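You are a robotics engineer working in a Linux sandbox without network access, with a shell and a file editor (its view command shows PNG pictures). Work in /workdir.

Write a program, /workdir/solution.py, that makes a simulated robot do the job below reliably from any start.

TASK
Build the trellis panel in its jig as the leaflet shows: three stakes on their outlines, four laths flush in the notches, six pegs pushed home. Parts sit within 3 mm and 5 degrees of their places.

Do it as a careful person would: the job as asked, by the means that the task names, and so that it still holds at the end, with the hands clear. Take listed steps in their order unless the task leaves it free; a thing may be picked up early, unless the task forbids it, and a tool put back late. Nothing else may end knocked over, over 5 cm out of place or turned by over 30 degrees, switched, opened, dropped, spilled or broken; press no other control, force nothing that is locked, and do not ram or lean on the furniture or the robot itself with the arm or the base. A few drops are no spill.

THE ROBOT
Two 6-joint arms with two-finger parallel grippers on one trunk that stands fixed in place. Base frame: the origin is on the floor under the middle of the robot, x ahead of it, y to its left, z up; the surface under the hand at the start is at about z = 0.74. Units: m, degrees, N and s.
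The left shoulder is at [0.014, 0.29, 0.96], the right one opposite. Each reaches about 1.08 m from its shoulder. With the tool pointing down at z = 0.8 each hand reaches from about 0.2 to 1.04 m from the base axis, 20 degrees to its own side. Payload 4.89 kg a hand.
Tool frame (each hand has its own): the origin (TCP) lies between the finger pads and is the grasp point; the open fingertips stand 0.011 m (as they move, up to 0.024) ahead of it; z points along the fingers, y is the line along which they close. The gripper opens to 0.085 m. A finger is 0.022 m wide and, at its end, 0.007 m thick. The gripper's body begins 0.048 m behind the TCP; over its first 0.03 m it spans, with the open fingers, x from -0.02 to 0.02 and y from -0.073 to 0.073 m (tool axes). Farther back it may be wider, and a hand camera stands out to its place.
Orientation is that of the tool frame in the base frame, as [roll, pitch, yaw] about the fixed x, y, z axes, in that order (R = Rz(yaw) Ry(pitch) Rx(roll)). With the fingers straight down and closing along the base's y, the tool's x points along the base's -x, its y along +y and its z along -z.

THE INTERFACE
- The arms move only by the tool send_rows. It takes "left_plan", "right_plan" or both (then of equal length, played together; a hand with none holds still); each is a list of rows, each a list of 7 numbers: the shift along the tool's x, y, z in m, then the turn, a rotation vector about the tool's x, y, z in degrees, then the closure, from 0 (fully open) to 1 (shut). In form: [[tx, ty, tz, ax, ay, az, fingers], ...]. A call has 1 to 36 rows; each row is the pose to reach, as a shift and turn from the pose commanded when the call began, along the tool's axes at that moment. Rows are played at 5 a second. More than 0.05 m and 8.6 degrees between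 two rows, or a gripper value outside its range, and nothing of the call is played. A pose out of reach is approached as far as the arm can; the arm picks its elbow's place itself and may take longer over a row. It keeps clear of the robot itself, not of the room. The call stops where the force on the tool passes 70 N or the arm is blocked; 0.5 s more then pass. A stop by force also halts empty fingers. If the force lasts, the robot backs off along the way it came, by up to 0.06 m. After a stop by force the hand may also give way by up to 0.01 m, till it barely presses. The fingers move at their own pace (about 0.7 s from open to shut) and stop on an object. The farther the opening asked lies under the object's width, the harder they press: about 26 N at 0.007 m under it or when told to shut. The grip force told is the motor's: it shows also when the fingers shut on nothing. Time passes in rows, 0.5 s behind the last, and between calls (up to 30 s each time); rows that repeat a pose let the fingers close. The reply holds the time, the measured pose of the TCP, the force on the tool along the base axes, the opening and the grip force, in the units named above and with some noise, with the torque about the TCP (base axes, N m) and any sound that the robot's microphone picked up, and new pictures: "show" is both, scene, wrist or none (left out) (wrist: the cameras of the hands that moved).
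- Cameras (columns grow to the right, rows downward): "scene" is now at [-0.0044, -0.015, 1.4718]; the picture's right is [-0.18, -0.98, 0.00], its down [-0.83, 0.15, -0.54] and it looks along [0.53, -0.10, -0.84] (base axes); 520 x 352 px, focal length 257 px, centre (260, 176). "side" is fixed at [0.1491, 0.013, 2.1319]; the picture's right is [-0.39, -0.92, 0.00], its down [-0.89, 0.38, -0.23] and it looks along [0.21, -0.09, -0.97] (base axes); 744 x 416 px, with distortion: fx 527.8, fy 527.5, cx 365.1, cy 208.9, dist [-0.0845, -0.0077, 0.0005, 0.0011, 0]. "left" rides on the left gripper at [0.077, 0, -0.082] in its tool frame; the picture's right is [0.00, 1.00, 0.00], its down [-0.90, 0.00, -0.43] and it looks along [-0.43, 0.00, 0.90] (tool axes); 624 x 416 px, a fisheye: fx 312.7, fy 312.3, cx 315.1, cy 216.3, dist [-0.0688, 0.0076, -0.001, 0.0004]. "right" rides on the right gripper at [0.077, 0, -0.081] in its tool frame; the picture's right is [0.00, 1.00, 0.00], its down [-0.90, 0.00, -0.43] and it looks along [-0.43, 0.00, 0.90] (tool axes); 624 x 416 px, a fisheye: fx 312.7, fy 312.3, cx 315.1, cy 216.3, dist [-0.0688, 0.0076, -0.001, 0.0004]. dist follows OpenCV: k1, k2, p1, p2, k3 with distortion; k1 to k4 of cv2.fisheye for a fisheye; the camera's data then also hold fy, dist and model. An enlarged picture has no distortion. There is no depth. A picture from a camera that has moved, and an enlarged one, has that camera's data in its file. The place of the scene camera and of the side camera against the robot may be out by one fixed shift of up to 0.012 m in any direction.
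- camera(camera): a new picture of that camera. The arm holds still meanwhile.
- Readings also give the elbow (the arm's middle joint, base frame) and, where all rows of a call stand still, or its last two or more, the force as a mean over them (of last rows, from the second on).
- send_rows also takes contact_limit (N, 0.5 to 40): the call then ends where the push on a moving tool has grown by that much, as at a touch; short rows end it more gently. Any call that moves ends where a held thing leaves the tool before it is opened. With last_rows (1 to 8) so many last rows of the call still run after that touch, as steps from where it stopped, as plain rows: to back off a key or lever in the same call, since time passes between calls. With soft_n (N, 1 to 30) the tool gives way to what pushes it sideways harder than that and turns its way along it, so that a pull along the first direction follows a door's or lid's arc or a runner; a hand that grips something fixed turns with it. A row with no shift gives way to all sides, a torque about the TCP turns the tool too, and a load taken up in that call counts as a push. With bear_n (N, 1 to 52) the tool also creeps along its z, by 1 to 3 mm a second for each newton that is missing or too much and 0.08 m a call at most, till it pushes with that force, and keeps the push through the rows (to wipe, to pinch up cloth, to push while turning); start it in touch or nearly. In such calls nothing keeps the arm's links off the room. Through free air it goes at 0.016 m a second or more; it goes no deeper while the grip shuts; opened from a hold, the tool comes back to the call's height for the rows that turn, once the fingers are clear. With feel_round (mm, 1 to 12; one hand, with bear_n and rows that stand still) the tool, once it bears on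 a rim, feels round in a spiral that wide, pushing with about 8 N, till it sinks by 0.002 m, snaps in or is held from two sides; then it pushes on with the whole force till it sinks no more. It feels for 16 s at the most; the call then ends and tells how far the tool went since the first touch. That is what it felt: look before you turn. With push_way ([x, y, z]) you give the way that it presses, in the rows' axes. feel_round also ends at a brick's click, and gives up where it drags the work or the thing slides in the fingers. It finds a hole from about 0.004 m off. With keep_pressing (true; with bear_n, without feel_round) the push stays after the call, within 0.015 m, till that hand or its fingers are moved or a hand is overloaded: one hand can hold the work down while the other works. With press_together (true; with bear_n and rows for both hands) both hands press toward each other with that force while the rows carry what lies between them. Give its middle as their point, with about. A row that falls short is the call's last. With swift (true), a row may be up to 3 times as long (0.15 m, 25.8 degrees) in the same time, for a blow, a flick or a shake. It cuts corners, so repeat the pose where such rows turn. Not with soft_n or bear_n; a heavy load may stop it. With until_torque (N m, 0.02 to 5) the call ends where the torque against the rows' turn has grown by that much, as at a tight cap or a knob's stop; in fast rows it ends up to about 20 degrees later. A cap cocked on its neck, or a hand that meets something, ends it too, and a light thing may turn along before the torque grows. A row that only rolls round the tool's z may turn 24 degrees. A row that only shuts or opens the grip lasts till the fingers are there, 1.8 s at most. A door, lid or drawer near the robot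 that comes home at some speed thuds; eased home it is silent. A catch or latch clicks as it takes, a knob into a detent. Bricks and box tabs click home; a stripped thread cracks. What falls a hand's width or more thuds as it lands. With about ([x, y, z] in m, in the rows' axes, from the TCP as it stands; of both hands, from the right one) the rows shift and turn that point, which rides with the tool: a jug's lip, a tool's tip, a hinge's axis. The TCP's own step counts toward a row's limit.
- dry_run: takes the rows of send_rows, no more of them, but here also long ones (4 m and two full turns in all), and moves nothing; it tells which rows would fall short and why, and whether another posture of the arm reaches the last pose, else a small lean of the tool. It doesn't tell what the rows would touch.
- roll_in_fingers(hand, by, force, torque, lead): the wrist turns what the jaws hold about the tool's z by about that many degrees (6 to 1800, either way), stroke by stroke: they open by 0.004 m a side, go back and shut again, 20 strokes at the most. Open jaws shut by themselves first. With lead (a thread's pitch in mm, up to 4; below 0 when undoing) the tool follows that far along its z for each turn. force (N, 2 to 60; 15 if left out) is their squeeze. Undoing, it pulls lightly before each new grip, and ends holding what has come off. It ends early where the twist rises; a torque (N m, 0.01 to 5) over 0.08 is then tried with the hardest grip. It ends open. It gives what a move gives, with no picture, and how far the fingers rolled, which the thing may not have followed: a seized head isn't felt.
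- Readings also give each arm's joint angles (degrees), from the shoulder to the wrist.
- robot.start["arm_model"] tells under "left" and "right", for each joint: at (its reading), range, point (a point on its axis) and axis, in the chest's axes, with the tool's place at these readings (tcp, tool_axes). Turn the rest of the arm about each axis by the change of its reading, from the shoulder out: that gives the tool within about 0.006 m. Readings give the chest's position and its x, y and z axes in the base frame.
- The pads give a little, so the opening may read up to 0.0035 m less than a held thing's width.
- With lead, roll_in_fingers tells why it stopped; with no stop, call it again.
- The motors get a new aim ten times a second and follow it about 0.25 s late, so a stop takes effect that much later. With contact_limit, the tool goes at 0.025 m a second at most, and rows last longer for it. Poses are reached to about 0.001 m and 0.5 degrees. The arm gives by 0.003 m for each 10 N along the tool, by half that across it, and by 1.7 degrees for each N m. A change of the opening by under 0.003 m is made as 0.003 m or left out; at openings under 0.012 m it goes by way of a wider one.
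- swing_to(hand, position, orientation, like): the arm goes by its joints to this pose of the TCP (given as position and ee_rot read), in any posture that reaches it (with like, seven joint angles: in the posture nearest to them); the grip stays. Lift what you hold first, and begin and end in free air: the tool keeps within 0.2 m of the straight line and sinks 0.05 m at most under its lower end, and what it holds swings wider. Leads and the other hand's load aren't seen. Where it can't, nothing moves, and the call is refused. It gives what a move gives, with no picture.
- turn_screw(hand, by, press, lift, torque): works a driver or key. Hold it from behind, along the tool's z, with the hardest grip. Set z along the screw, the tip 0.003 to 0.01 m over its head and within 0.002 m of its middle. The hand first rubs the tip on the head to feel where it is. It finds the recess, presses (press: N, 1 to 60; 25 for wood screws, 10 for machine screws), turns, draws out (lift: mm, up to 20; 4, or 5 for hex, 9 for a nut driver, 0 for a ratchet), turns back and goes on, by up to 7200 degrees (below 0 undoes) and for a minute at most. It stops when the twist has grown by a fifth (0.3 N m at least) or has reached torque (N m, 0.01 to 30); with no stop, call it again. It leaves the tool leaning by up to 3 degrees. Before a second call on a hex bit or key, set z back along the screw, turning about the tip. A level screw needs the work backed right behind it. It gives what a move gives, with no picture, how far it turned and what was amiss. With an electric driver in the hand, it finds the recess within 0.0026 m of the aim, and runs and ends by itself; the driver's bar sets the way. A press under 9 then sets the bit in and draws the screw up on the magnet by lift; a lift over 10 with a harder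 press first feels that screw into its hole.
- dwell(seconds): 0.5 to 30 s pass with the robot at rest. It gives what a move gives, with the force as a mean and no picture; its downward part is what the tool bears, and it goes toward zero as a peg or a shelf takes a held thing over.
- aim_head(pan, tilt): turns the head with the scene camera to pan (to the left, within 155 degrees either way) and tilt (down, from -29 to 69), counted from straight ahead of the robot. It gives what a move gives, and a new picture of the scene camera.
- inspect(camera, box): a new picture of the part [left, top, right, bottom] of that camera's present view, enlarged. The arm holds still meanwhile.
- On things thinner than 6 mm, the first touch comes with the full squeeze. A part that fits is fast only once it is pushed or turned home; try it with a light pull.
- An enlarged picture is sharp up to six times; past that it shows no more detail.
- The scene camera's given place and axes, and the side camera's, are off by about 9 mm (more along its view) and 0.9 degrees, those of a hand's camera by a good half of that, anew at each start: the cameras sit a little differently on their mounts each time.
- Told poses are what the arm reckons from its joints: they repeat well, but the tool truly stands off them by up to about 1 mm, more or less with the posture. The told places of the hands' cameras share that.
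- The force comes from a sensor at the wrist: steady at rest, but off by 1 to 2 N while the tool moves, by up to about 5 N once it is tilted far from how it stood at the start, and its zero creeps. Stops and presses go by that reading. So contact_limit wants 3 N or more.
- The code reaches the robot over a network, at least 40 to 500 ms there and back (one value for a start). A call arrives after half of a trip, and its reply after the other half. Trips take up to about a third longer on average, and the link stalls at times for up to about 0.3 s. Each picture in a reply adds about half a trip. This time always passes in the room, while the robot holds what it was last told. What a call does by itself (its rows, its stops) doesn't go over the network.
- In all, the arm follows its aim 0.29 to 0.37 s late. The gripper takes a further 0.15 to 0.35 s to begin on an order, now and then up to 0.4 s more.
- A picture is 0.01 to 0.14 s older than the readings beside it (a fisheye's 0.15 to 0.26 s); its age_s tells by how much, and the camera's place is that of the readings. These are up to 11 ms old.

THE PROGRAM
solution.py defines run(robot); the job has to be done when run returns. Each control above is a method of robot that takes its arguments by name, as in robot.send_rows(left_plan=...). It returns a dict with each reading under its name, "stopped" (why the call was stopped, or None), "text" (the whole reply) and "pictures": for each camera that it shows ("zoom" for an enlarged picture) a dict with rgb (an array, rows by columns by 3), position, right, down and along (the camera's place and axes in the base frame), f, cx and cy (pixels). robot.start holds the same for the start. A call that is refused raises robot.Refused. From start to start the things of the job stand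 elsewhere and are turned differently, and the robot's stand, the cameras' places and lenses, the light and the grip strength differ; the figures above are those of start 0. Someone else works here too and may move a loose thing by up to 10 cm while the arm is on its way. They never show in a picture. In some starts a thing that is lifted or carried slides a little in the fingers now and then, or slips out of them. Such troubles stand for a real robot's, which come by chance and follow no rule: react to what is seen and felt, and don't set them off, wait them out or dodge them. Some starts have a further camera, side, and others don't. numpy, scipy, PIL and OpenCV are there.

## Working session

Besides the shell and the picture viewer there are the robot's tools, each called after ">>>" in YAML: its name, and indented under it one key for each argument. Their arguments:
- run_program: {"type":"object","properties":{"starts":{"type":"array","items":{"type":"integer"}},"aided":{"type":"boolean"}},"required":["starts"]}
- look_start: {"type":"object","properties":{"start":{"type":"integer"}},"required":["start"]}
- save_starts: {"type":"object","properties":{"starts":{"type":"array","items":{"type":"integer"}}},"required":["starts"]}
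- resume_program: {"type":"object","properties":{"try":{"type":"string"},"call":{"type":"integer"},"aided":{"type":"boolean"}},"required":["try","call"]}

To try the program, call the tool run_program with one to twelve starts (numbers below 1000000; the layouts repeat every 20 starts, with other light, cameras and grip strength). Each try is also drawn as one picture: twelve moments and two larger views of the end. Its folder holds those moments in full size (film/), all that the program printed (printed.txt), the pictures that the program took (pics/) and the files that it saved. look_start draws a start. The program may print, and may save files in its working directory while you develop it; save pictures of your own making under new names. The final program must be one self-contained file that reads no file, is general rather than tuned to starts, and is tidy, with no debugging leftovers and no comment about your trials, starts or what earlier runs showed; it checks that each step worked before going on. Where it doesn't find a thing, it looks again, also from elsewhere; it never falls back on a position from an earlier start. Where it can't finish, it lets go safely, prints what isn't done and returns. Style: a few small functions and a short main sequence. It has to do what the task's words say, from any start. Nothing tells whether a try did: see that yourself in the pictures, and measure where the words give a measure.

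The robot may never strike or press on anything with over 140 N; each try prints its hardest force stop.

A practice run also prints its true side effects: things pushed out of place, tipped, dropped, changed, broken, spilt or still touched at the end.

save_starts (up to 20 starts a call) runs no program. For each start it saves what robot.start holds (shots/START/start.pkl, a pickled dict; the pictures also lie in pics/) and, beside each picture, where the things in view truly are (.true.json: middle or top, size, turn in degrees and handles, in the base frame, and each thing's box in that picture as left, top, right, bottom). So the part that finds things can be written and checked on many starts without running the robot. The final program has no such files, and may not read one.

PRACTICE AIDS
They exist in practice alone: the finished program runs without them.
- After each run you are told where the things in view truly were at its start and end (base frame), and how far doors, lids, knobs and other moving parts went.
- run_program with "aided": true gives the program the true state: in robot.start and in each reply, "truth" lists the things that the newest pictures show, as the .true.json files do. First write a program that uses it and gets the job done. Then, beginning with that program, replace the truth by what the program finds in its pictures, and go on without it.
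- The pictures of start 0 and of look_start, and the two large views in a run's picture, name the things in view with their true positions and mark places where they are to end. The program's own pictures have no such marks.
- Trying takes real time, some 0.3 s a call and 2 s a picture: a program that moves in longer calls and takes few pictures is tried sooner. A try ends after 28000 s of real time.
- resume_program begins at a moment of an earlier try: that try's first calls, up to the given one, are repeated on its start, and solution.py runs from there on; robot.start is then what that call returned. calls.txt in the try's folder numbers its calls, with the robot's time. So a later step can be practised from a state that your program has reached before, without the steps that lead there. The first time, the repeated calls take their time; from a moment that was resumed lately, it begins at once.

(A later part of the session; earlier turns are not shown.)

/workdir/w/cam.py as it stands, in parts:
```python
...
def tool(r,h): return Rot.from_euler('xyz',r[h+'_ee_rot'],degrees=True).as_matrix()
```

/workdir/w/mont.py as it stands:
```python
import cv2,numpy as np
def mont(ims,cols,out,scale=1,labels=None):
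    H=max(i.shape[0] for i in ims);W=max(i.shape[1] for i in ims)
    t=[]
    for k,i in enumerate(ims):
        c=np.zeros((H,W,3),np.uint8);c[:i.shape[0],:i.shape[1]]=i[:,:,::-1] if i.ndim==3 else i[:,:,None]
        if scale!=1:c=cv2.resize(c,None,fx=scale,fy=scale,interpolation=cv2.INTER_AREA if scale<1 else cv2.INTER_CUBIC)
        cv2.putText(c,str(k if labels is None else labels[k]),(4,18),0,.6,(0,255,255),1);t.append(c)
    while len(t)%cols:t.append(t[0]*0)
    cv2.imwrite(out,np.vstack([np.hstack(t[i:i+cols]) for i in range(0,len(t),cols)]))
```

>>> run_program:
  starts: [11,12,13,15,18,19]
  aided: true

```text
start 11: the program ran to its end; ended at 114 s after 33 calls; force stops 0; side effects: none; picture: runs/006_start11/film.png
truly, at the start (base frame, m): notched stake middle [0.305, 0.002, 0.748], turned -93.0 degrees; notched stake middle [0.368, -0.005, 0.748], turned -86.0 degrees; notched stake middle [0.426, 0.026, 0.748], turned -91.0 degrees; drilled lath middle [0.479, 0.332, 0.748], turned 2.0 degrees; long lath middle [0.497, 0.267, 0.748], turned -4.0 degrees; long lath middle [0.509, 0.395, 0.748], turned -8.0 degrees; drilled lath middle [0.445, 0.489, 0.748], turned 171.0 degrees; wooden peg middle [0.514, -0.38, 0.754], turned 179.0 degrees; wooden peg middle [0.46, -0.228, 0.754], turned -85.0 degrees; wooden peg middle [0.527, -0.228, 0.747], turned -176.0 degrees; wooden peg middle [0.439, -0.378, 0.754], turned 95.0 degrees; wooden peg middle [0.687, -0.172, 0.754], turned 81.0 degrees; wooden peg middle [0.415, -0.277, 0.754], turned 168.0 degrees; peg holder middle [0.515, -0.29, 0.751], turned -90.0 degrees; leaflet middle [0.814, 0.096, 0.873], turned -103.0 degrees
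truly, at the end (base frame, m): notched stake middle [0.305, 0.002, 0.748], turned -93.0 degrees; notched stake middle [0.368, -0.005, 0.748], turned -86.0 degrees; notched stake middle [0.426, 0.026, 0.748], turned -91.0 degrees; drilled lath middle [0.479, 0.332, 0.748], turned 2.0 degrees; long lath middle [0.497, 0.267, 0.748], turned -4.0 degrees; long lath middle [0.509, 0.395, 0.748], turned -8.0 degrees; drilled lath middle [0.445, 0.489, 0.748], turned 171.0 degrees; wooden peg middle [0.514, -0.38, 0.754], turned 179.0 degrees; wooden peg middle [0.46, -0.228, 0.754], turned -85.0 degrees; wooden peg middle [0.527, -0.228, 0.747], turned -176.0 degrees; wooden peg middle [0.439, -0.378, 0.754], turned 95.0 degrees; wooden peg middle [0.687, -0.172, 0.754], turned 81.0 degrees; wooden peg middle [0.415, -0.277, 0.754], turned 168.0 degrees; peg holder middle [0.515, -0.29, 0.751], turned -90.0 degrees; grooved post middle [0.432, 0.885, 0.811], turned 90.0 degrees; short side board middle [0.565, 0.846, 0.77], turned 0.0 degrees

start 12: the program ran to its end; ended at 95 s after 33 calls; force stops 0; side effects: none; picture: runs/006_start12/film.png
truly, at the start (base frame, m): notched stake middle [0.32, -0.05, 0.748], turned -90.0 degrees; notched stake middle [0.36, 0.003, 0.748], turned -90.0 degrees; notched stake middle [0.403, 0.002, 0.748], turned -90.0 degrees; drilled lath middle [0.474, 0.286, 0.748], turned -12.0 degrees; long lath middle [0.563, 0.215, 0.748], turned 8.0 degrees; long lath middle [0.61, 0.391, 0.748], turned -5.0 degrees; drilled lath middle [0.393, 0.379, 0.748], turned 175.0 degrees; wooden peg middle [0.376, -0.203, 0.754], turned 105.0 degrees; wooden peg middle [0.547, -0.249, 0.754], turned 93.0 degrees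; wooden peg middle [0.425, -0.245, 0.747], turned -10.0 degrees; wooden peg middle [0.644, -0.392, 0.754], turned -16.0 degrees; wooden peg middle [0.419, -0.228, 0.754], turned -27.0 degrees; wooden peg middle [0.546, -0.301, 0.754], turned -84.0 degrees; wooden mallet middle [0.88, -0.45, 0.77], turned -78.0 degrees; leaflet middle [0.824, -0.05, 0.873], turned -85.0 degrees; masking tape middle [0.87, 0.41, 0.752], turned -90.0 degrees
truly, at the end (base frame, m): notched stake middle [0.32, -0.05, 0.748], turned -90.0 degrees; notched stake middle [0.36, 0.003, 0.748], turned -90.0 degrees; notched stake middle [0.403, 0.002, 0.748], turned -90.0 degrees; drilled lath middle [0.474, 0.286, 0.748], turned -12.0 degrees; long lath middle [0.563, 0.215, 0.748], turned 8.0 degrees; long lath middle [0.61, 0.391, 0.748], turned -5.0 degrees; drilled lath middle [0.393, 0.379, 0.748], turned 175.0 degrees; wooden peg middle [0.376, -0.203, 0.754], turned 105.0 degrees; wooden peg middle [0.547, -0.249, 0.754], turned 93.0 degrees; wooden peg middle [0.425, -0.245, 0.747], turned -10.0 degrees; wooden peg middle [0.644, -0.392, 0.754], turned -16.0 degrees; wooden peg middle [0.419, -0.228, 0.754], turned -27.0 degrees; wooden peg middle [0.546, -0.301, 0.754], turned -84.0 degrees; grooved post middle [0.432, 0.835, 0.811], turned 90.0 degrees; peg holder middle [0.4, -0.349, 0.751], turned -113.0 degrees; short side board middle [0.565, 0.796, 0.77], turned 0.0 degrees

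start 13: the program ran to its end; ended at 105 s after 33 calls; force stops 0; side effects: none; picture: runs/006_start13/film.png
truly, at the start (base frame, m): notched stake middle [0.461, 0.074, 0.748], turned -91.0 degrees; notched stake middle [0.516, -0.094, 0.748], turned 91.0 degrees; notched stake middle [0.56, 0.061, 0.748], turned -92.0 degrees; drilled lath middle [0.589, 0.333, 0.748], turned -147.0 degrees; long lath middle [0.563, 0.426, 0.748], turned 178.0 degrees; long lath middle [0.597, 0.564, 0.748], turned -180.0 degrees; drilled lath middle [0.739, 0.495, 0.748], turned 1.0 degrees; wooden peg middle [0.687, -0.326, 0.754], turned -162.0 degrees; wooden peg middle [0.792, 0.067, 0.754], turned 44.0 degrees; wooden peg middle [0.807, -0.103, 0.754], turned 90.0 degrees; wooden peg middle [0.567, -0.179, 0.754], turned -86.0 degrees; wooden peg middle [0.848, -0.279, 0.754], turned -169.0 degrees; wooden peg middle [0.8, -0.155, 0.754], turned 166.0 degrees; peg holder middle [0.665, -0.24, 0.751], turned -90.0 degrees; leaflet middle [0.924, 0.161, 0.873], turned -88.0 degrees
truly, at the end (base frame, m): notched stake middle [0.461, 0.074, 0.748], turned -91.0 degrees; notched stake middle [0.516, -0.094, 0.748], turned 91.0 degrees; notched stake middle [0.56, 0.061, 0.748], turned -92.0 degrees; drilled lath middle [0.589, 0.333, 0.748], turned -147.0 degrees; long lath middle [0.563, 0.426, 0.748], turned 178.0 degrees; long lath middle [0.597, 0.564, 0.748], turned -180.0 degrees; drilled lath middle [0.739, 0.495, 0.748], turned 1.0 degrees; wooden peg middle [0.687, -0.326, 0.754], turned -162.0 degrees; wooden peg middle [0.792, 0.067, 0.754], turned 44.0 degrees; wooden peg middle [0.807, -0.103, 0.754], turned 90.0 degrees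; wooden peg middle [0.567, -0.179, 0.754], turned -86.0 degrees; wooden peg middle [0.848, -0.279, 0.754], turned -169.0 degrees; wooden peg middle [0.8, -0.155, 0.754], turned 166.0 degrees

start 15: the program ran to its end; ended at 100 s after 33 calls; force stops 0; side effects: none; picture: runs/006_start15/film.png
truly, at the start (base frame, m): notched stake middle [0.36, -0.112, 0.748], turned -94.0 degrees; notched stake middle [0.421, -0.017, 0.748], turned 94.0 degrees; notched stake middle [0.479, -0.086, 0.748], turned -91.0 degrees; drilled lath middle [0.494, 0.211, 0.748], turned -4.0 degrees; long lath middle [0.438, 0.299, 0.748], turned -175.0 degrees; long lath middle [0.681, 0.408, 0.748], turned -145.0 degrees; drilled lath middle [0.665, 0.214, 0.748], turned -66.0 degrees; wooden peg middle [0.353, -0.428, 0.754], turned 30.0 degrees; wooden peg middle [0.434, -0.288, 0.754], turned 47.0 degrees; wooden peg middle [0.759, -0.323, 0.754], turned 97.0 degrees; wooden peg middle [0.459, -0.329, 0.754], turned 149.0 degrees; wooden peg middle [0.573, -0.307, 0.754], turned 149.0 degrees; wooden peg middle [0.738, -0.496, 0.754], turned -147.0 degrees; peg holder middle [0.565, -0.39, 0.751], turned -90.0 degrees; leaflet middle [0.891, -0.039, 0.873], turned -100.0 degrees
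truly, at the end (base frame, m): notched stake middle [0.36, -0.112, 0.748], turned -94.0 degrees; notched stake middle [0.421, -0.017, 0.748], turned 94.0 degrees; notched stake middle [0.479, -0.086, 0.748], turned -91.0 degrees; drilled lath middle [0.494, 0.211, 0.748], turned -4.0 degrees; long lath middle [0.438, 0.299, 0.748], turned -175.0 degrees; long lath middle [0.681, 0.408, 0.748], turned -145.0 degrees; drilled lath middle [0.665, 0.214, 0.748], turned -66.0 degrees; wooden peg middle [0.353, -0.428, 0.754], turned 30.0 degrees; wooden peg middle [0.434, -0.288, 0.754], turned 47.0 degrees; wooden peg middle [0.759, -0.323, 0.754], turned 97.0 degrees; wooden peg middle [0.459, -0.329, 0.754], turned 149.0 degrees; wooden peg middle [0.573, -0.307, 0.754], turned 149.0 degrees; wooden peg middle [0.738, -0.496, 0.754], turned -147.0 degrees; grooved post middle [0.482, 0.785, 0.811], turned 90.0 degrees; grooved post middle [0.408, 0.785, 0.811], turned 0.0 degrees; peg holder middle [0.565, -0.39, 0.751], turned -90.0 degrees

start 18: the program ran to its end; ended at 93 s after 33 calls; force stops 0; side effects: none; picture: runs/006_start18/film.png
truly, at the start (base frame, m): notched stake middle [0.506, -0.17, 0.748], turned -90.0 degrees; notched stake middle [0.561, -0.131, 0.748], turned -89.0 degrees; notched stake middle [0.609, -0.123, 0.748], turned -93.0 degrees; drilled lath middle [0.658, 0.155, 0.748], turned 3.0 degrees; long lath middle [0.735, 0.102, 0.748], turned -7.0 degrees; long lath middle [0.69, 0.221, 0.748], turned 5.0 degrees; drilled lath middle [0.744, 0.352, 0.748], turned 148.0 degrees; wooden peg middle [0.61, -0.389, 0.754], turned 95.0 degrees; wooden peg middle [0.756, -0.35, 0.754], turned 168.0 degrees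; wooden peg middle [0.597, -0.425, 0.754], turned 168.0 degrees; wooden peg middle [0.522, -0.443, 0.754], turned -169.0 degrees; wooden peg middle [0.853, -0.39, 0.754], turned 58.0 degrees; wooden peg middle [0.55, -0.353, 0.754], turned -96.0 degrees; peg holder middle [0.715, -0.44, 0.751], turned -90.0 degrees; leaflet middle [1.009, -0.032, 0.873], turned -106.0 degrees
truly, at the end (base frame, m): notched stake middle [0.506, -0.17, 0.748], turned -90.0 degrees; notched stake middle [0.561, -0.131, 0.748], turned -89.0 degrees; notched stake middle [0.609, -0.123, 0.748], turned -93.0 degrees; drilled lath middle [0.658, 0.155, 0.748], turned 3.0 degrees; long lath middle [0.735, 0.102, 0.748], turned -7.0 degrees; long lath middle [0.69, 0.221, 0.748], turned 5.0 degrees; drilled lath middle [0.744, 0.352, 0.748], turned 148.0 degrees; wooden peg middle [0.61, -0.389, 0.754], turned 95.0 degrees; wooden peg middle [0.756, -0.35, 0.754], turned 168.0 degrees; wooden peg middle [0.597, -0.425, 0.754], turned 168.0 degrees; wooden peg middle [0.522, -0.443, 0.754], turned -169.0 degrees; wooden peg middle [0.853, -0.39, 0.754], turned 58.0 degrees; wooden peg middle [0.55, -0.353, 0.754], turned -96.0 degrees; grooved post middle [0.558, 0.735, 0.811], turned 0.0 degrees; grooved post middle [0.632, 0.735, 0.811], turned 90.0 degrees; peg holder middle [0.715, -0.44, 0.751], turned -90.0 degrees
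off left [0.89  0.162 0.986] None [-33.3   0.3  -0.5] 0.29
off left [ 0.77  -0.138  0.906] None [-67.4   1.3  65.9] 0.14
off left [ 0.765 -0.238  0.838] None [-7.9 59.8  3.2] 34.3
off left [ 0.748 -0.191  0.848] None [0.3 5.  0.2] 2.21

start 19: the program ran to its end; ended at 97 s after 33 calls; force stops 0; side effects: none; picture: runs/006_start19/film.png
truly, at the start (base frame, m): notched stake middle [0.307, 0.049, 0.748], turned -92.0 degrees; notched stake middle [0.372, 0.07, 0.748], turned -89.0 degrees; notched stake middle [0.42, 0.02, 0.748], turned -90.0 degrees; drilled lath middle [0.411, 0.319, 0.748], turned -11.0 degrees; long lath middle [0.519, 0.242, 0.748], turned 0.0 degrees; long lath middle [0.477, 0.375, 0.748], turned 2.0 degrees; drilled lath middle [0.481, 0.492, 0.748], turned -59.0 degrees; wooden peg middle [0.646, -0.043, 0.754], turned -121.0 degrees; wooden peg middle [0.373, -0.244, 0.754], turned 131.0 degrees; wooden peg middle [0.564, -0.215, 0.754], turned 124.0 degrees; wooden peg middle [0.455, -0.197, 0.754], turned -6.0 degrees; wooden peg middle [0.634, -0.226, 0.754], turned 1.0 degrees; wooden peg middle [0.314, -0.178, 0.754], turned -148.0 degrees; peg holder middle [0.515, -0.29, 0.751], turned -90.0 degrees; leaflet middle [0.777, -0.005, 0.873], turned -89.0 degrees
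truly, at the end (base frame, m): notched stake middle [0.307, 0.049, 0.748], turned -92.0 degrees; notched stake middle [0.372, 0.07, 0.748], turned -89.0 degrees; notched stake middle [0.42, 0.02, 0.748], turned -90.0 degrees; drilled lath middle [0.411, 0.319, 0.748], turned -11.0 degrees; long lath middle [0.519, 0.242, 0.748], turned 0.0 degrees; long lath middle [0.477, 0.375, 0.748], turned 2.0 degrees; drilled lath middle [0.481, 0.492, 0.748], turned -59.0 degrees; wooden peg middle [0.646, -0.043, 0.754], turned -121.0 degrees; wooden peg middle [0.373, -0.244, 0.754], turned 131.0 degrees; wooden peg middle [0.564, -0.215, 0.754], turned 124.0 degrees; wooden peg middle [0.455, -0.197, 0.754], turned -6.0 degrees; wooden peg middle [0.634, -0.226, 0.754], turned 1.0 degrees; wooden peg middle [0.314, -0.178, 0.754], turned -148.0 degrees; peg holder middle [0.515, -0.29, 0.751], turned -90.0 degrees; grooved post middle [0.432, 0.885, 0.811], turned 90.0 degrees; short side board middle [0.565, 0.846, 0.77], turned 0.0 degrees
```

```bash
cd /workdir/w; cat > data.py <<'E'
import pickle,glob,re
def load():
    D={}
    for f in sorted(glob.glob('/workdir/runs/00[56]_start*/P.pkl')):
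        D[int(re.search(r'start(\d+)',f).group(1))]=pickle.load(open(f,'rb'))
    return dict(sorted(D.items()))
E
python3 -c "
from data import *
from cam import *
from mont import *
D=load(); ims=[];lab=[]
for s,(T,P) in D.items():
    n,h,r=P[s%2]; ims.append(r['pictures'][h]['rgb']);lab.append(s)
mont(ims,4,'a.png',.75,lab)
"
```

```text
(no output)
```

View /workdir/w/a.png

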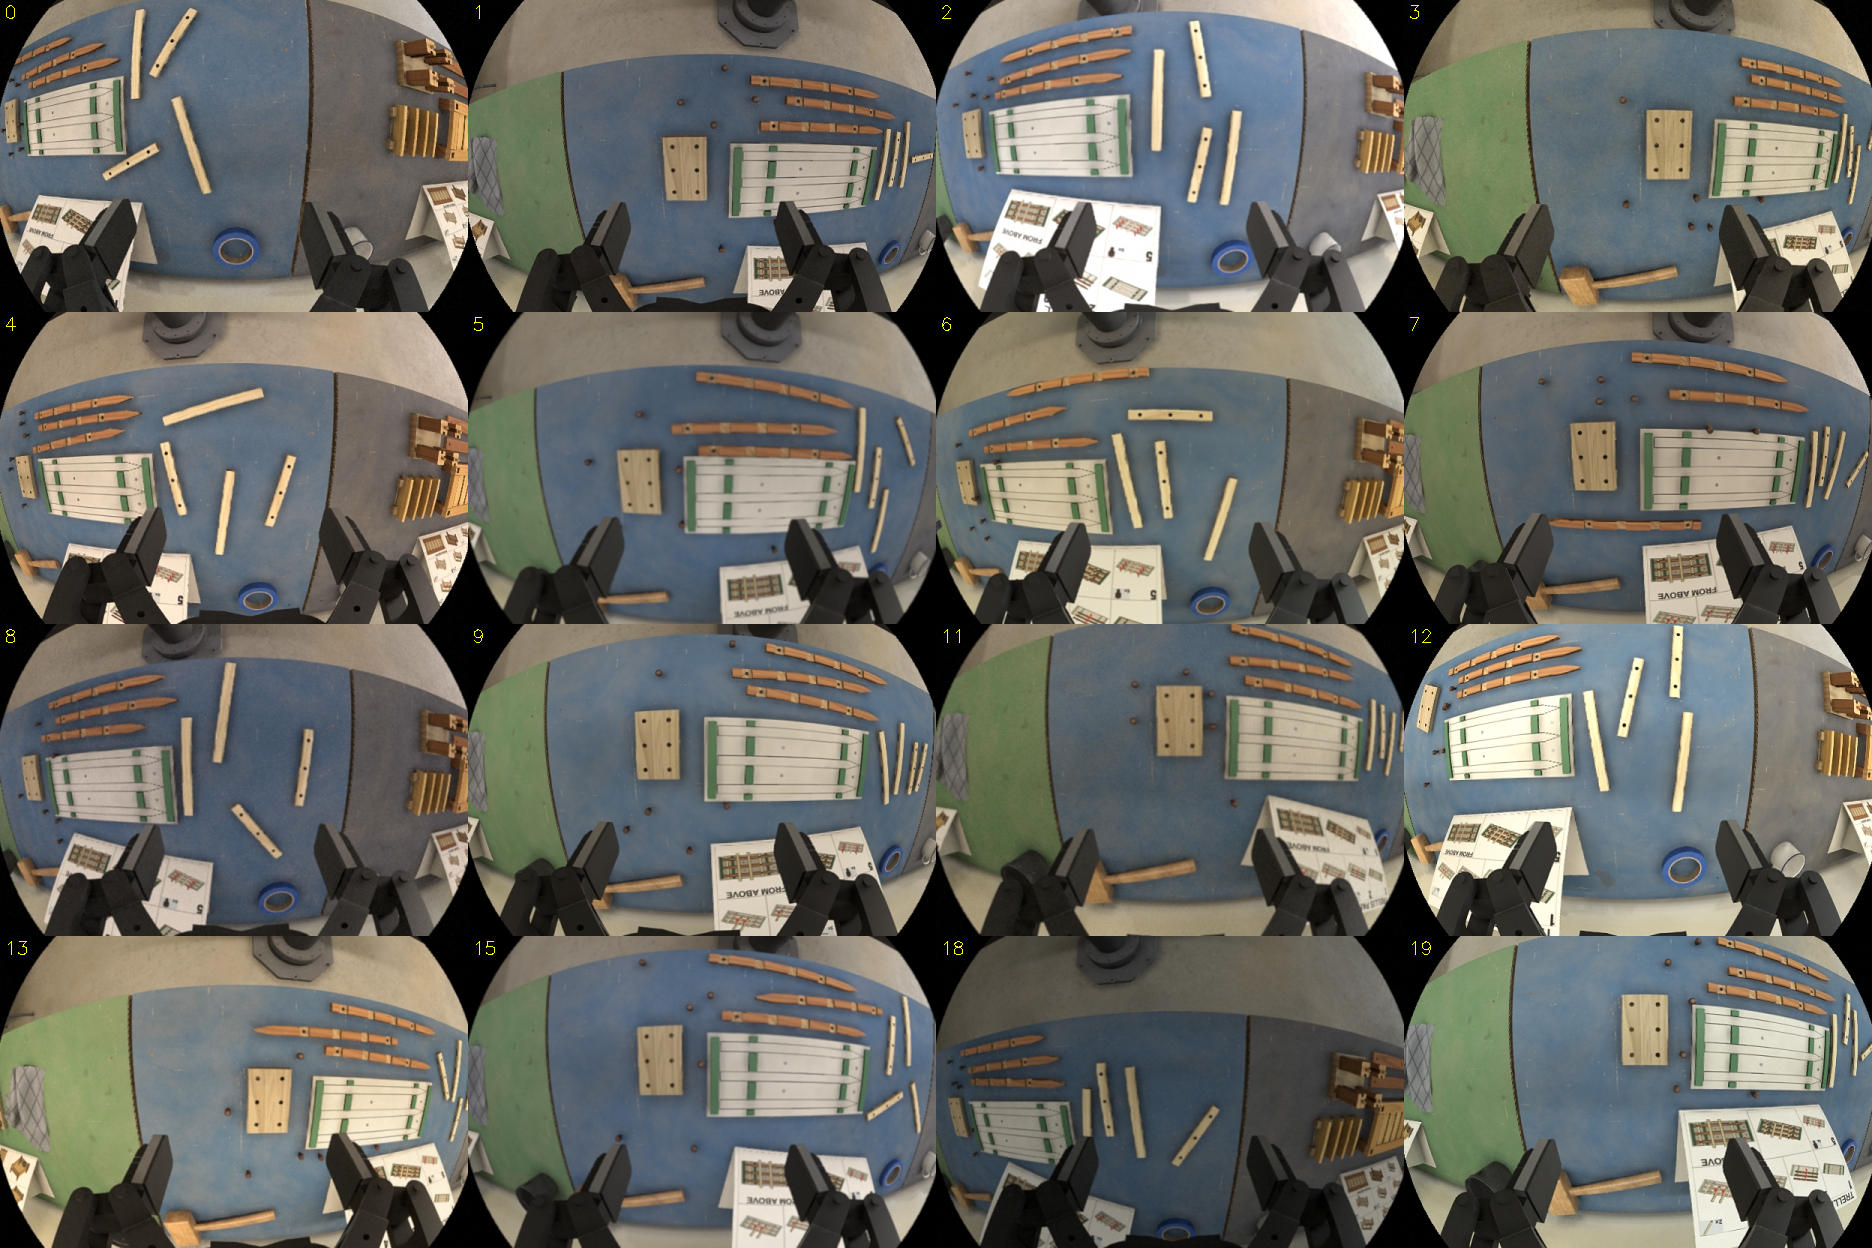

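```bash
cd /workdir/w; python3 -c "
from data import *
from cam import *
from mont import *
D=load(); ims=[];lab=[]
for s,c in [(6,(.712,-.291)),(6,(.605,-.159)),(7,(.557,-.156)),(7,(.556,-.046)),(11,(.527,-.228)),(12,(.425,-.245)),(19,(.646,-.043)),(13,(.792,.067)),(5,(.636,-.354)),(18,(.756,-.35)),(2,(.466,-.204)),(19,(.564,-.215))]:
    T,P=D[s]
    n,h,r=min([p for p in P if p[0]=='peg'],key=lambda p:np.linalg.norm(np.array(p[2]['right_position'][:2])-c))
    ims.append(r['pictures'][h]['rgb'][90:330,165:465]);lab.append(s)
mont(ims,4,'a.png',1.5,lab)
"
```

```text
(no output)
```

View /workdir/w/a.png

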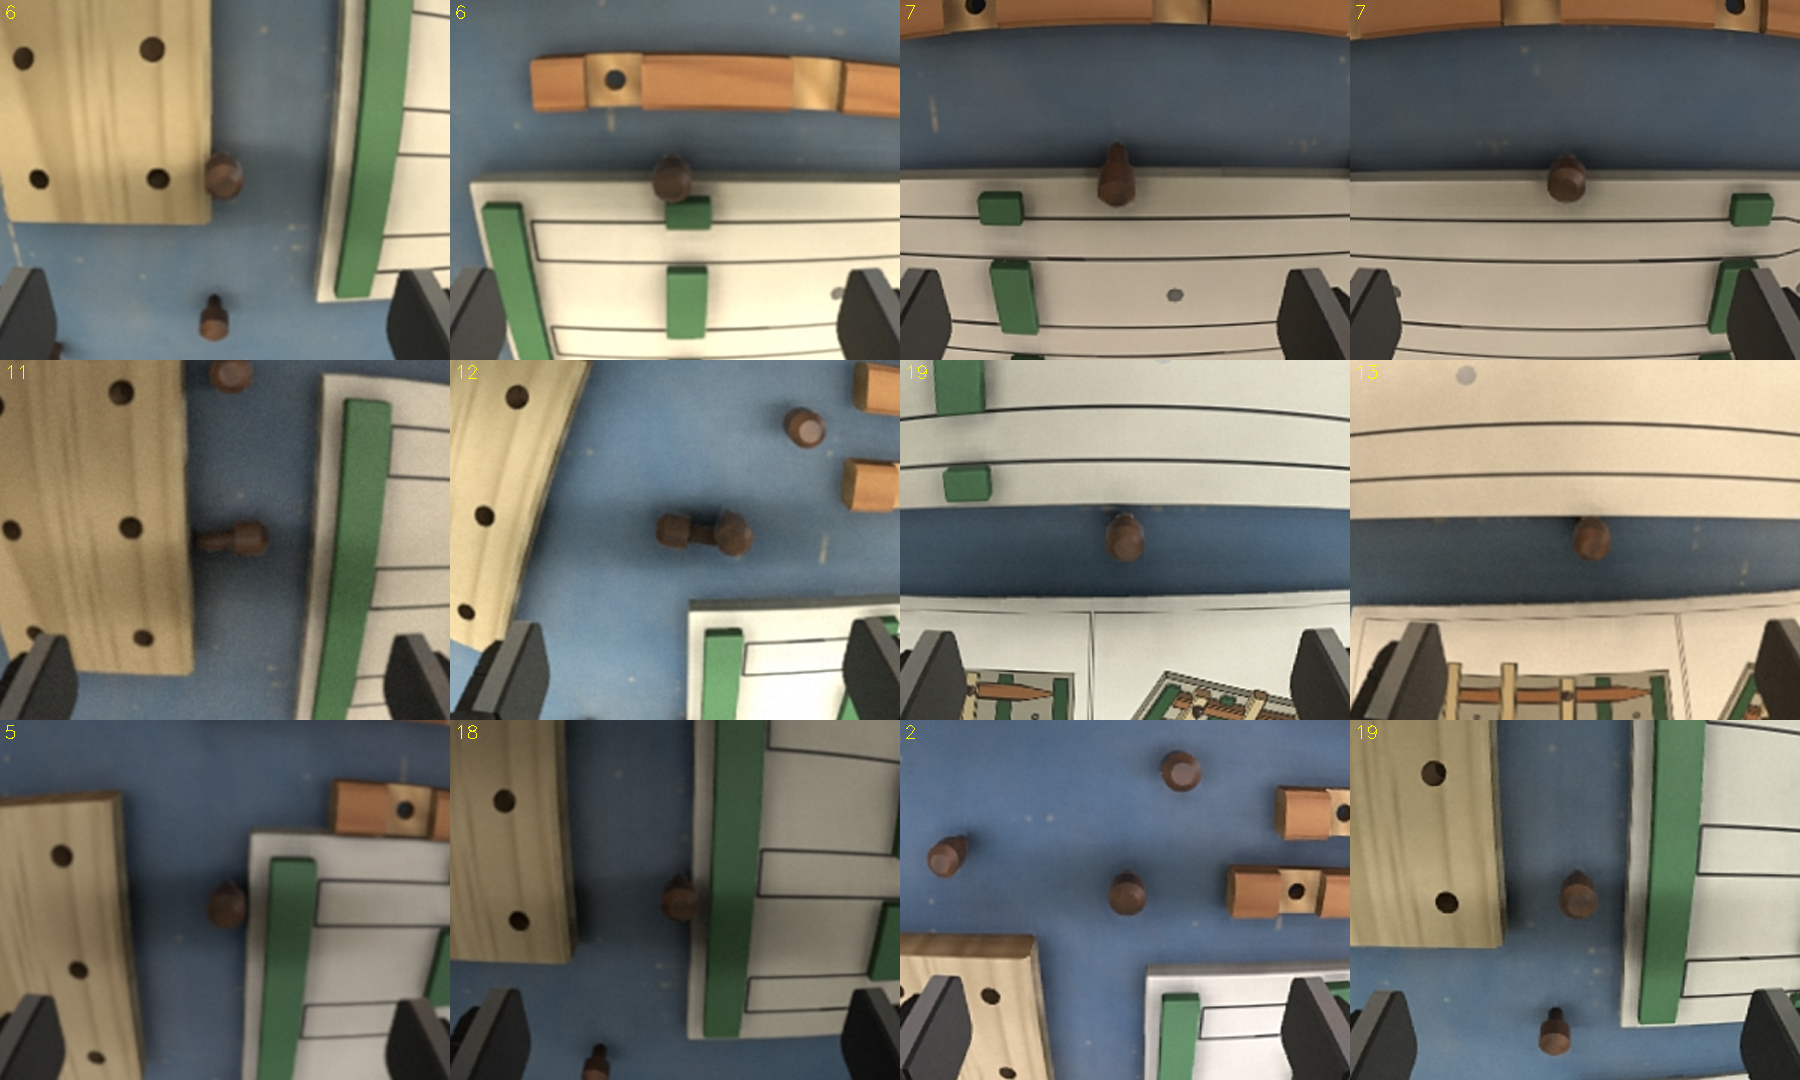

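```bash
cd /workdir/w; cat > v1.py <<'E'
import numpy as np, cv2
from scipy.spatial.transform import Rotation as Rot
from scipy.ndimage import map_coordinates, gaussian_filter1d
from scipy.optimize import least_squares
from cam import tool
np.set_printoptions(precision=2,suppress=True,linewidth=170)
TABLE=.74
def rz(a): return Rot.from_euler('z',a,degrees=True).as_matrix()
def frame(R=np.eye(3),p=(0,0,0)):
    T=np.eye(4);T[:3,:3]=R;T[:3,3]=p;return T
def nudge(x): return frame(Rot.from_rotvec(x[3:6]).as_matrix(),x[:3])
def apply(T,P): return np.asarray(P)@T[:3,:3].T+T[:3,3]
inv=np.linalg.inv
class View:
    def __init__(s,r,h,mount=None):
        s.pic=p=r['pictures'][h]; s.h=h
        s.tool=frame(tool(r,h),r[h+'_position'])
        s.told=inv(s.tool)@frame(Rot.from_matrix(np.column_stack([p['right'],p['down'],p['along']])).as_matrix(),p['position'])
        s.rgb=p['rgb'].astype(np.float32); s.set(s.told if mount is None else mount)
    def set(s,m): s.cam=s.tool@m
    def px(s,P):
        p=s.pic; v=(np.asarray(P)-s.cam[:3,3])@s.cam[:3,:3]
        r=np.hypot(v[...,0],v[...,1])+1e-12; t=np.arctan2(r,v[...,2]); k=p['dist']; t2=t*t
        m=t*(1+t2*(k[0]+t2*(k[1]+t2*(k[2]+t2*k[3]))))/r
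        return np.stack([p['cx']+p['f']*m*v[...,0],p['cy']+p['fy']*m*v[...,1]],-1)
    def at(s,img,P):
        uv=s.px(P).astype(np.float32); sh=uv.shape[:-1]; uv=uv.reshape(-1,sh[-1],2)
        o=cv2.remap(img,uv[...,0],uv[...,1],cv2.INTER_LINEAR); return o.reshape(sh+img.shape[2:])
def grid(x0,x1,y0,y1,z,res):
    X,Y=np.meshgrid(np.arange(x0,x1,res),np.arange(y0,y1,res),indexing='ij'); return np.stack([X,Y,X*0+z],-1)
def jig_colours(P):
    u,v=abs(P[...,0]),abs(P[...,1])
    im=np.zeros(u.shape+(3,),np.float32); im[:]=(70,100,140); im[(u<.204)&(v<.087)]=210
    im[(v<.08)&((abs(u-.19)<.009)|((abs(u-.117)<.009)&(abs((v+.03)%.06-.03)>.011)))]=(80,130,90)
    return im
def find_jig(view):
    G=grid(.2,1.05,-.6,.6,TABLE+.012,.004); im=view.at(view.rgb,G); best=(0,None)
    K=grid(-.22,.22,-.22,.22,0,.004)
    for yaw in range(45,136,2):
        L=K@rz(yaw); m=(abs(L[...,0])<.216)&(abs(L[...,1])<.099); i,j=np.nonzero(m)
        sl=np.s_[i.min():i.max()+1,j.min():j.max()+1]
        sc=cv2.matchTemplate(im,jig_colours(L)[sl],cv2.TM_CCOEFF_NORMED)
        a,b=np.unravel_index(sc.argmax(),sc.shape)
        if sc[a,b]>best[0]: best=sc[a,b],frame(rz(yaw),G[a,b]-K[i.min(),j.min()])
    return best
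def outline_points(g=(-.1783,.1402,.1803)):
    u0,u1,u2=g;S=[]
    for v in(-.06,0,.06):
        for s in(-1,1):
            S+=[((-.172,v+s*.01),(-.135,v+s*.01),6),((-.095,v+s*.01),(.1,v+s*.01),20),((u1+(u2-u1)*.1,v+s*.009),(u1+(u2-u1)*.7,v+s*.003),10)]
        S.append(((u0,v-.007),(u0,v+.007),10))
    Q=[];N=[]
    for a,b,n in S:
        a=np.r_[a,0];b=np.r_[b,0]; Q.append(np.linspace(a,b,n));N.append(np.tile((b-a)/np.linalg.norm(b-a),(n,1)))
    return np.vstack(Q),np.vstack(N)
def ridge(v,W,Tn,rng):
    a=v.px(W); t=v.px(W+Tn*.001)-a; t/=np.linalg.norm(t,axis=1)[:,None]; n=np.c_[-t[:,1],t[:,0]]
    s=np.arange(-rng-4,rng+4.01,.25); uv=a[:,None]+s[None,:,None]*n[:,None]
    g=v.rgb[...,0]; pr=np.mean([map_coordinates(g,[uv[...,1]+k*t[:,1:],uv[...,0]+k*t[:,:1]],order=1) for k in(-1,0,1)],0)
    sm=gaussian_filter1d(pr,2.5,axis=1); d=12
    lo,hi=np.minimum(np.roll(sm,d,1),np.roll(sm,-d,1)),np.maximum(np.roll(sm,d,1),np.roll(sm,-d,1))
    d2=gaussian_filter1d(pr,3,axis=1,order=2)
    good=(lo-sm>.06*hi)&(lo>.75*hi)&(lo>.6*np.percentile(g,85)); sc=d2*good; sc[:,:16]=0; sc[:,-16:]=0
    k=sc.argmax(1).clip(1,len(s)-2); i=np.arange(len(k))
    y0,y1,y2=d2[i,k-1],d2[i,k],d2[i,k+1]; off=s[k]+.25*np.clip(.5*(y0-y2)/(y0-2*y1+y2-1e-9),-1,1)
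    ok=(sc[i,k]>0)
    return a+off[:,None]*n,n,ok
def calibrate(V,J,m0,g=(-.1783,.1402,.1803)):
    Q,Tn=outline_points(g); x=np.zeros(12)
    for rng in [12,9,6,3,2]:
        Jx=J@nudge(x[:6]); O=[]
        for v in V: v.set(m0@nudge(x[6:])); O.append(ridge(v,apply(Jx,Q),Tn@Jx[:3,:3].T,rng))
        def res(x,per=False):
            W=apply(J@nudge(x[:6]),Q);R=[]
            for v,(q,n,ok) in zip(V,O):
                v.set(m0@nudge(x[6:])); R.append(((v.px(W[ok])-q[ok])*n[ok]).sum(1))
            return R if per else np.r_[np.concatenate(R),x[3:5]*3000,x[6:9]*30,x[9:]*15]
        x=least_squares(res,x,loss='cauchy',f_scale=max(.3,rng/4),x_scale=.001,max_nfev=15).x
    return J@nudge(x[:6]),m0@nudge(x[6:]),x,res(x,True)
if __name__=='__main__':
    from data import *
    import time
    D=load(); C={}
    for s,(T,P) in D.items():
        for h in('left','right'):
            t=time.time()
            V=[View(r,h) for n,hh,r in P if hh==h and n=='jig']
            sc,J=find_jig(V[0]); sc0,J0=find_jig(View(P[h=='right'][2],h))
            J,m,x,R=calibrate(V,J,V[0].told)
            C[s,h]=J,m
            print(s,h[0],round(sc0,2),round(sc,2),J[:3,3]*1000,Rot.from_matrix(J[:3,:3]).as_euler('xyz',degrees=True),m[:3,3]*1000,' '.join('%d:%.2f'%(len(e),np.median(abs(e))) for e in R),round(time.time()-t,1))
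    pickle.dump(C,open('C.pkl','wb'))
E
python3 v1.py
```

```text
0 l 0.78 0.67 [ 537.2  -148.12  745.91] [ 0.   -0.   89.32] [ 79.22   2.51 -70.08] 216:0.30 139:0.06 214:0.30 211:0.07 83:0.11 0.8
0 r 0.8 0.7 [ 548.17 -138.9   754.41] [-0.   -0.05 90.09] [ 72.78  -3.17 -77.87] 216:0.06 216:0.05 211:0.06 214:0.06 216:0.10 0.8
1 l 0.79 0.8 [697.87 -40.31 752.95] [ 0.    0.   89.89] [ 76.34   0.83 -82.49] 216:0.10 216:0.09 214:0.07 213:0.11 216:0.11 0.8
1 r 0.72 0.69 [698.11 -40.67 754.93] [-0.   -0.   89.91] [ 81.37   1.47 -91.79] 216:0.16 216:0.08 214:0.09 213:0.08 216:0.17 0.8
2 l 0.84 0.74 [597.58   9.63 753.54] [ 0.    0.   90.05] [ 79.14   0.27 -87.14] 216:0.04 216:0.08 214:0.05 213:0.12 216:0.05 0.8
2 r 0.83 0.78 [597.57   9.69 751.44] [ 0.    0.   89.88] [ 73.22   0.57 -82.97] 216:0.08 216:0.07 214:0.08 214:0.16 216:0.17 0.7
3 l 0.79 0.7 [647.68  60.16 753.25] [ 0.    0.   89.93] [ 70.83   3.95 -75.81] 216:0.05 216:0.15 215:0.08 211:0.08 213:0.06 0.7
3 r 0.8 0.67 [647.68  59.57 752.4 ] [-0.   -0.   89.98] [ 71.73   2.   -74.28] 216:0.07 216:0.08 214:0.07 212:0.07 214:0.08 0.7
4 l 0.79 0.69 [697.84 -90.21 752.16] [ 0.    0.   89.97] [ 73.79  -4.21 -85.49] 216:0.14 216:0.07 213:0.10 213:0.11 216:0.10 0.7
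4 r 0.78 0.74 [697.81 -90.09 753.24] [-0.    0.04 90.  ] [ 80.32   2.75 -81.32] 216:0.09 216:0.07 214:0.11 214:0.09 216:0.10 0.8
5 l 0.76 0.68 [ 697.2  -140.85  752.3 ] [ 0.16 -0.09 89.95] [ 79.32   1.08 -73.55] 216:0.10 215:0.09 216:0.09 213:0.05 216:0.05 0.8
5 r 0.72 0.7 [ 697.33 -140.35  752.72] [ 0.   -0.02 89.93] [ 73.88   0.56 -78.14] 216:0.12 216:0.06 213:0.08 211:0.04 216:0.12 0.8
6 l 0.77 0.74 [697.72 -40.55 752.74] [ 0.    0.06 89.97] [ 76.53   1.26 -78.81] 216:0.10 216:0.06 214:0.07 214:0.10 216:0.13 0.8
6 r 0.76 0.7 [697.97 -40.58 754.36] [ 0.    0.   89.88] [ 71.6    0.9  -76.57] 216:0.08 216:0.05 214:0.07 212:0.08 213:0.05 0.7
7 l 0.8 0.72 [647.53 -90.13 752.87] [ 0.    0.   90.04] [ 73.83  -0.34 -76.36] 216:0.06 216:0.05 212:0.10 214:0.07 216:0.09 0.7
7 r 0.8 0.68 [647.55 -90.35 752.57] [ 0.   -0.   89.93] [ 72.07   3.41 -76.37] 216:0.10 216:0.12 214:0.08 212:0.10 214:0.09 0.7
8 l 0.82 0.74 [647.85 -40.1  752.51] [ 0.   -0.   90.05] [ 77.21  -0.57 -87.43] 216:0.06 216:0.08 213:0.05 214:0.05 216:0.14 0.7
8 r 0.82 0.72 [647.93 -40.63 754.01] [ 0.    0.   90.02] [ 72.36   0.59 -78.6 ] 216:0.07 216:0.05 214:0.06 210:0.09 214:0.09 0.7
9 l 0.82 0.72 [597.93 -90.59 753.75] [ 0.    0.07 89.93] [ 74.81   3.92 -79.13] 216:0.06 216:0.06 213:0.06 212:0.05 214:0.06 0.8
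9 r 0.81 0.65 [598.06 -90.23 751.7 ] [-0.   -0.   90.03] [ 74.16   5.1  -81.93] 216:0.09 216:0.12 213:0.06 213:0.09 216:0.08 0.7
11 l 0.82 0.77 [548.19  10.32 753.56] [ 0.    0.   90.05] [ 79.4   -5.63 -84.04] 216:0.06 216:0.05 213:0.06 214:0.05 216:0.13 0.8
11 r 0.83 0.74 [547.69  10.01 752.78] [ 0.    0.   90.02] [ 78.32  -0.3  -82.81] 216:0.06 216:0.07 214:0.05 212:0.08 216:0.19 0.8
12 l 0.79 0.68 [547.42 -39.36 752.25] [ 0.   -0.   90.12] [ 72.19   3.24 -80.67] 216:0.07 211:0.10 210:0.06 200:0.09 180:0.11 0.7
12 r 0.81 0.69 [547.73 -40.26 752.84] [ 0. -0. 90.] [ 78.23  -5.66 -90.03] 216:0.09 185:0.04 212:0.07 208:0.04 184:0.04 0.7
13 l 0.73 0.74 [697.85  59.68 752.92] [ 0.   -0.   90.11] [ 74.42  -0.17 -86.59] 216:0.08 216:0.06 213:0.04 214:0.07 216:0.05 0.8
13 r 0.76 0.76 [687.7   68.92 750.14] [ 0. -0. 90.] [ 85.79   2.57 -80.75] 216:0.34 80:0.05 212:0.17 214:0.05 142:0.06 0.8
15 l 0.82 0.69 [597.79 -90.13 754.23] [ 0.18  0.01 90.01] [ 80.1    3.49 -81.3 ] 216:0.15 216:0.08 214:0.11 214:0.08 216:0.14 0.8
15 r 0.85 0.79 [598.25 -90.97 753.67] [-0.    0.   89.87] [ 78.73  -1.89 -82.24] 216:0.05 216:0.08 213:0.07 213:0.04 216:0.04 0.8
18 l 0.77 0.64 [ 747.21 -140.31  755.38] [ 0.01 -0.   89.92] [ 78.14   0.65 -91.79] 189:0.30 216:0.16 186:0.15 214:0.13 216:0.27 0.8
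18 r 0.64 0.78 [ 747.92 -141.11  751.15] [ 0.    0.1  89.92] [ 76.54  -3.62 -80.04] 216:0.11 216:0.08 213:0.08 214:0.06 216:0.06 0.9
19 l 0.81 0.72 [548.01   9.92 753.29] [ 0.    0.   90.15] [ 76.88   3.29 -76.39] 216:0.07 216:0.06 215:0.13 214:0.07 216:0.05 0.8
19 r 0.76 0.73 [547.77   9.74 752.18] [ 0.    0.   89.99] [ 73.12  -0.81 -75.91] 216:0.12 216:0.08 214:0.13 213:0.07 214:0.12 0.8
```

```bash
cd /workdir/w; python3 - <<'E'
s=open('v1.py').read()
s=s.replace("""    for rng in [12,9,6,3,2]:
        Jx=J@nudge(x[:6]); O=[]
        for v in V: v.set(m0@nudge(x[6:])); O.append(ridge(v,apply(Jx,Q),Tn@Jx[:3,:3].T,rng))
""","""    for it,rng in enumerate([8,6,3,2]):
        Jx=J@nudge(x[:6]); O=[]
        for v in V:
            v.set(m0@nudge(x[6:]))
            if it==0: Jx=find_jig(v)[1]
            O.append(ridge(v,apply(Jx,Q),Tn@Jx[:3,:3].T,rng))
""").replace("x[3:5]*3000","x[3:5]*10000")
open('v1.py','w').write(s)
E
python3 v1.py | awk '{print $1,$2,$5,$6,$7,$8}' | tr '\n' ';' | cut -c1-1500; echo
cat > col.py <<'E'
from v1 import *
from data import *
D=load(); C=pickle.load(open('C.pkl','rb'))
for s,(T,P) in D.items():
  for h in('left','right'):
    J,m=C[s,h]; S={}; ex=[]
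    for n,hh,r in P:
        if hh!=h: continue
        v=View(r,h,m)
        def add(k,W):
            W=np.atleast_2d(W); uv=v.px(W); ok=(np.hypot(*(uv-[315,216]).T)<230)&(uv[:,1]<265)&(uv[:,1]>5)
            if ok.any(): c=v.at(v.rgb,W[ok]); S.setdefault(k,[]).append(c); return c
        c=add('white',apply(J,[(u,w,0) for u in np.linspace(-.05,.09,8) for w in(-.03,.03)]))
        if c is not None and len(c)>8: ex.append(int(np.median(c[:,1])))
        add('green',apply(J,[(u,w,.008) for u in(-.19,.19,-.114,.12) for w in(-.03,.03)]))
        add('mat',apply(J,[(u,w,-.012) for u in np.linspace(-.4,.4,20) for w in(-.12,.12,.2)]))
        for t in T:
            F=frame(rz(t['yaw']),t['centre'])
            if t['name']=='notched stake': add('stake',apply(F,[(u,0,.008) for u in(-.11,-.04,.04,.11)])); add('notch',apply(F,[(0,0,0)]))
            if 'lath' in t['name']: add('lath',apply(F,[(u,0,.008) for u in(-.04,-.02,.02,.04)]))
            if t['name']=='wooden peg': add('peg',apply(F,[(0,0,.006)]))
    M={k:np.median(np.vstack(v),0) for k,v in S.items()}; mat=M['mat']
    f=lambda c:'%4d%4d%4d'%tuple(100*np.array([np.log(c[0]/c[2]*mat[2]/mat[0]),np.log(c[0]/c[1]*mat[1]/mat[0]),np.log(c[0]/mat[0])]))
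    if h=='right' or s%2==0: print('%2d'%s,h[0],'%3d %3d %3d'%tuple(mat),'|',' | '.join(k[0]+(f(M[k]) if k in M else ' '*12) for k in('white','green','stake','notch','lath','peg')),min(ex),max(ex))
E
python3 col.py
```

```text
0 l [ 547.33 -139.6 756.26];0 r [ 548.17 -138.85 754.43];1 l [697.87 -40.31 752.94] [;1 r [698.11 -40.67 754.93] [-0.;2 l [597.58 9.63 753.54] [;2 r [597.57 9.69 751.44] [;3 l [647.68 60.15 753.25] [;3 r [647.68 59.58 752.41] [-0.;4 l [697.84 -90.21 752.16] [;4 r [697.81 -90.12 753.22] [;5 l [ 697.16 -140.71 752.21];5 r [ 697.33 -140.33 752.73];6 l [697.72 -40.59 752.73] [;6 r [697.97 -40.58 754.36] [;7 l [647.53 -90.13 752.87] [;7 r [647.55 -90.35 752.57] [;8 l [647.85 -40.1 752.5 ];8 r [647.93 -40.63 754. ];9 l [597.93 -90.65 753.68] [;9 r [598.06 -90.23 751.7 ];11 l [548.19 10.32 753.56] [;11 r [547.69 10.01 752.77] [;12 l [547.42 -39.36 752.24] [;12 r [537.74 -30.14 751.1 ];13 l [697.85 59.69 752.91] [;13 r [697.68 58.9 752.73] [;15 l [597.75 -90.08 753.96] [;15 r [598.25 -90.97 753.67] [-0.;18 l [ 747.2 -140.31 755.34];18 r [ 747.93 -141.22 751.04];19 l [548.01 9.91 753.29] [;19 r [547.77 9.74 752.18] [;

 0 l  83  92 100 | w  39  17  74 | g  26 -19  -8 | s 103  51  72 | n  84  35  80 | l  63  25  91 | p  60  29 -48 145 187
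 0 r  83  99 111 | w  41  20  77 | g  27 -16 -12 | s 104  51  68 | n  87  38  76 | l  66  28  94 | p  78  41  -3 142 196
 1 r  68  78  84 | w  37  19  91 | g  20 -19   0 | s 100  52  78 | n  81  37  84 | l  59  26 110 | p  72  42   3 137 177
 2 l  99 116 135 | w  41  19  76 | g  26 -17 -13 | s 102  49  70 | n  83  36  74 | l  61  25  93 | p  66  39  14 187 233
 2 r  95 112 136 | w  45  21  85 | g  30 -15  -1 | s 104  50  72 | n  85  37  78 | l  61  24  97 | p  75  42  11 156 231
 3 r  84  96 100 | w  40  19  87 | g  28 -18  -3 | s 105  50  73 | n  82  36  81 | l  61  23 101 | p  78  43   9 159 202
 4 l  88  97 101 | w  38  20  79 | g  26 -17  -7 | s 103  51  67 | n  82  36  75 | l  63  26  88 | p             155 208
 4 r  82  90  89 | w  33  18  82 | g  20 -18  -3 | s  97  49  70 | n  79  36  76 | l  57  25  96 | p  58  38  23 154 194
 5 r  73  86 102 | w  46  21  86 | g  32 -14  -2 | s 112  54  72 | n  92  39  78 | l  70  29 106 | p  80  44   3 144 179
 6 l  89  94  91 | w  28  12  72 | g  16 -24 -15 | s  93  45  63 | n  74  31  74 | l  53  21  84 | p  55  30   0 147 194
 6 r 113 125 120 | w  27  15  75 | g  17 -18  -6 | s  91  45  65 | n  73  33  72 | l  39  11  80 | p  60  34  -6 188 254
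 7 r  82  93 102 | w  44  20  81 | g  32 -15  -7 | s 110  52  66 | n  90  38  71 | l  68  28 101 | p  74  43   8 157 185
 8 l  72  81  96 | w  45  18  84 | g  30 -18  -4 | s 106  52  70 | n  86  36  75 | l  69  27  97 | p  89  45   4 128 181
 8 r  60  70  83 | w  43  19  95 | g  27 -17   3 | s 106  52  79 | n  89  40  88 | l  64  26 105 | p  78  40  12 122 162
 9 r  89 103 114 | w  42  20  81 | g  29 -17  -9 | s 105  50  71 | n  86  37  80 | l  62  25  92 | p  82  45   6 156 212
11 r  86  97 100 | w  36  19  82 | g  25 -15  -4 | s 102  50  72 | n  81  36  81 | l  56  23 101 | p  66  40  -2 157 195
12 l 115 131 142 | w  40  18  71 | g  27 -18 -14 | s 101  47  61 | n  79  33  75 | l  58  22  75 | p  76  41 -18 182 254
12 r 108 126 133 | w  35  18  75 | g  25 -17  -8 | s  64  30   8 | n  53  29   0 | l  59  26  63 | p  -1   2 -16 207 238
13 r 101 110 115 | w  40  17  87 | g  31 -18   1 | s 105  48  72 | n  82  34  84 | l  46  15  90 | p  69  37  -4 170 237
15 r  87 102 116 | w  40  20  76 | g  27 -16  -9 | s 103  52  66 | n  84  38  74 | l  65  28  96 | p  74  44 -12 129 206
18 l  55  67  73 | w  42  22  87 | g  24 -19  -8 | s 108  55  77 | n  88  42  87 | l  67  29  96 | p  71  44  -9 113 144
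18 r  58  66  74 | w  43  18  85 | g  24 -20  -3 | s 106  51  75 | n  87  37  87 | l  64  24 108 | p  68  35  12 110 154
19 r  92 112 125 | w  42  20  86 | g  28 -15  -3 | s 103  50  73 | n  83  37  85 | l  57  23  94 | p  70  39   1 169 235
```

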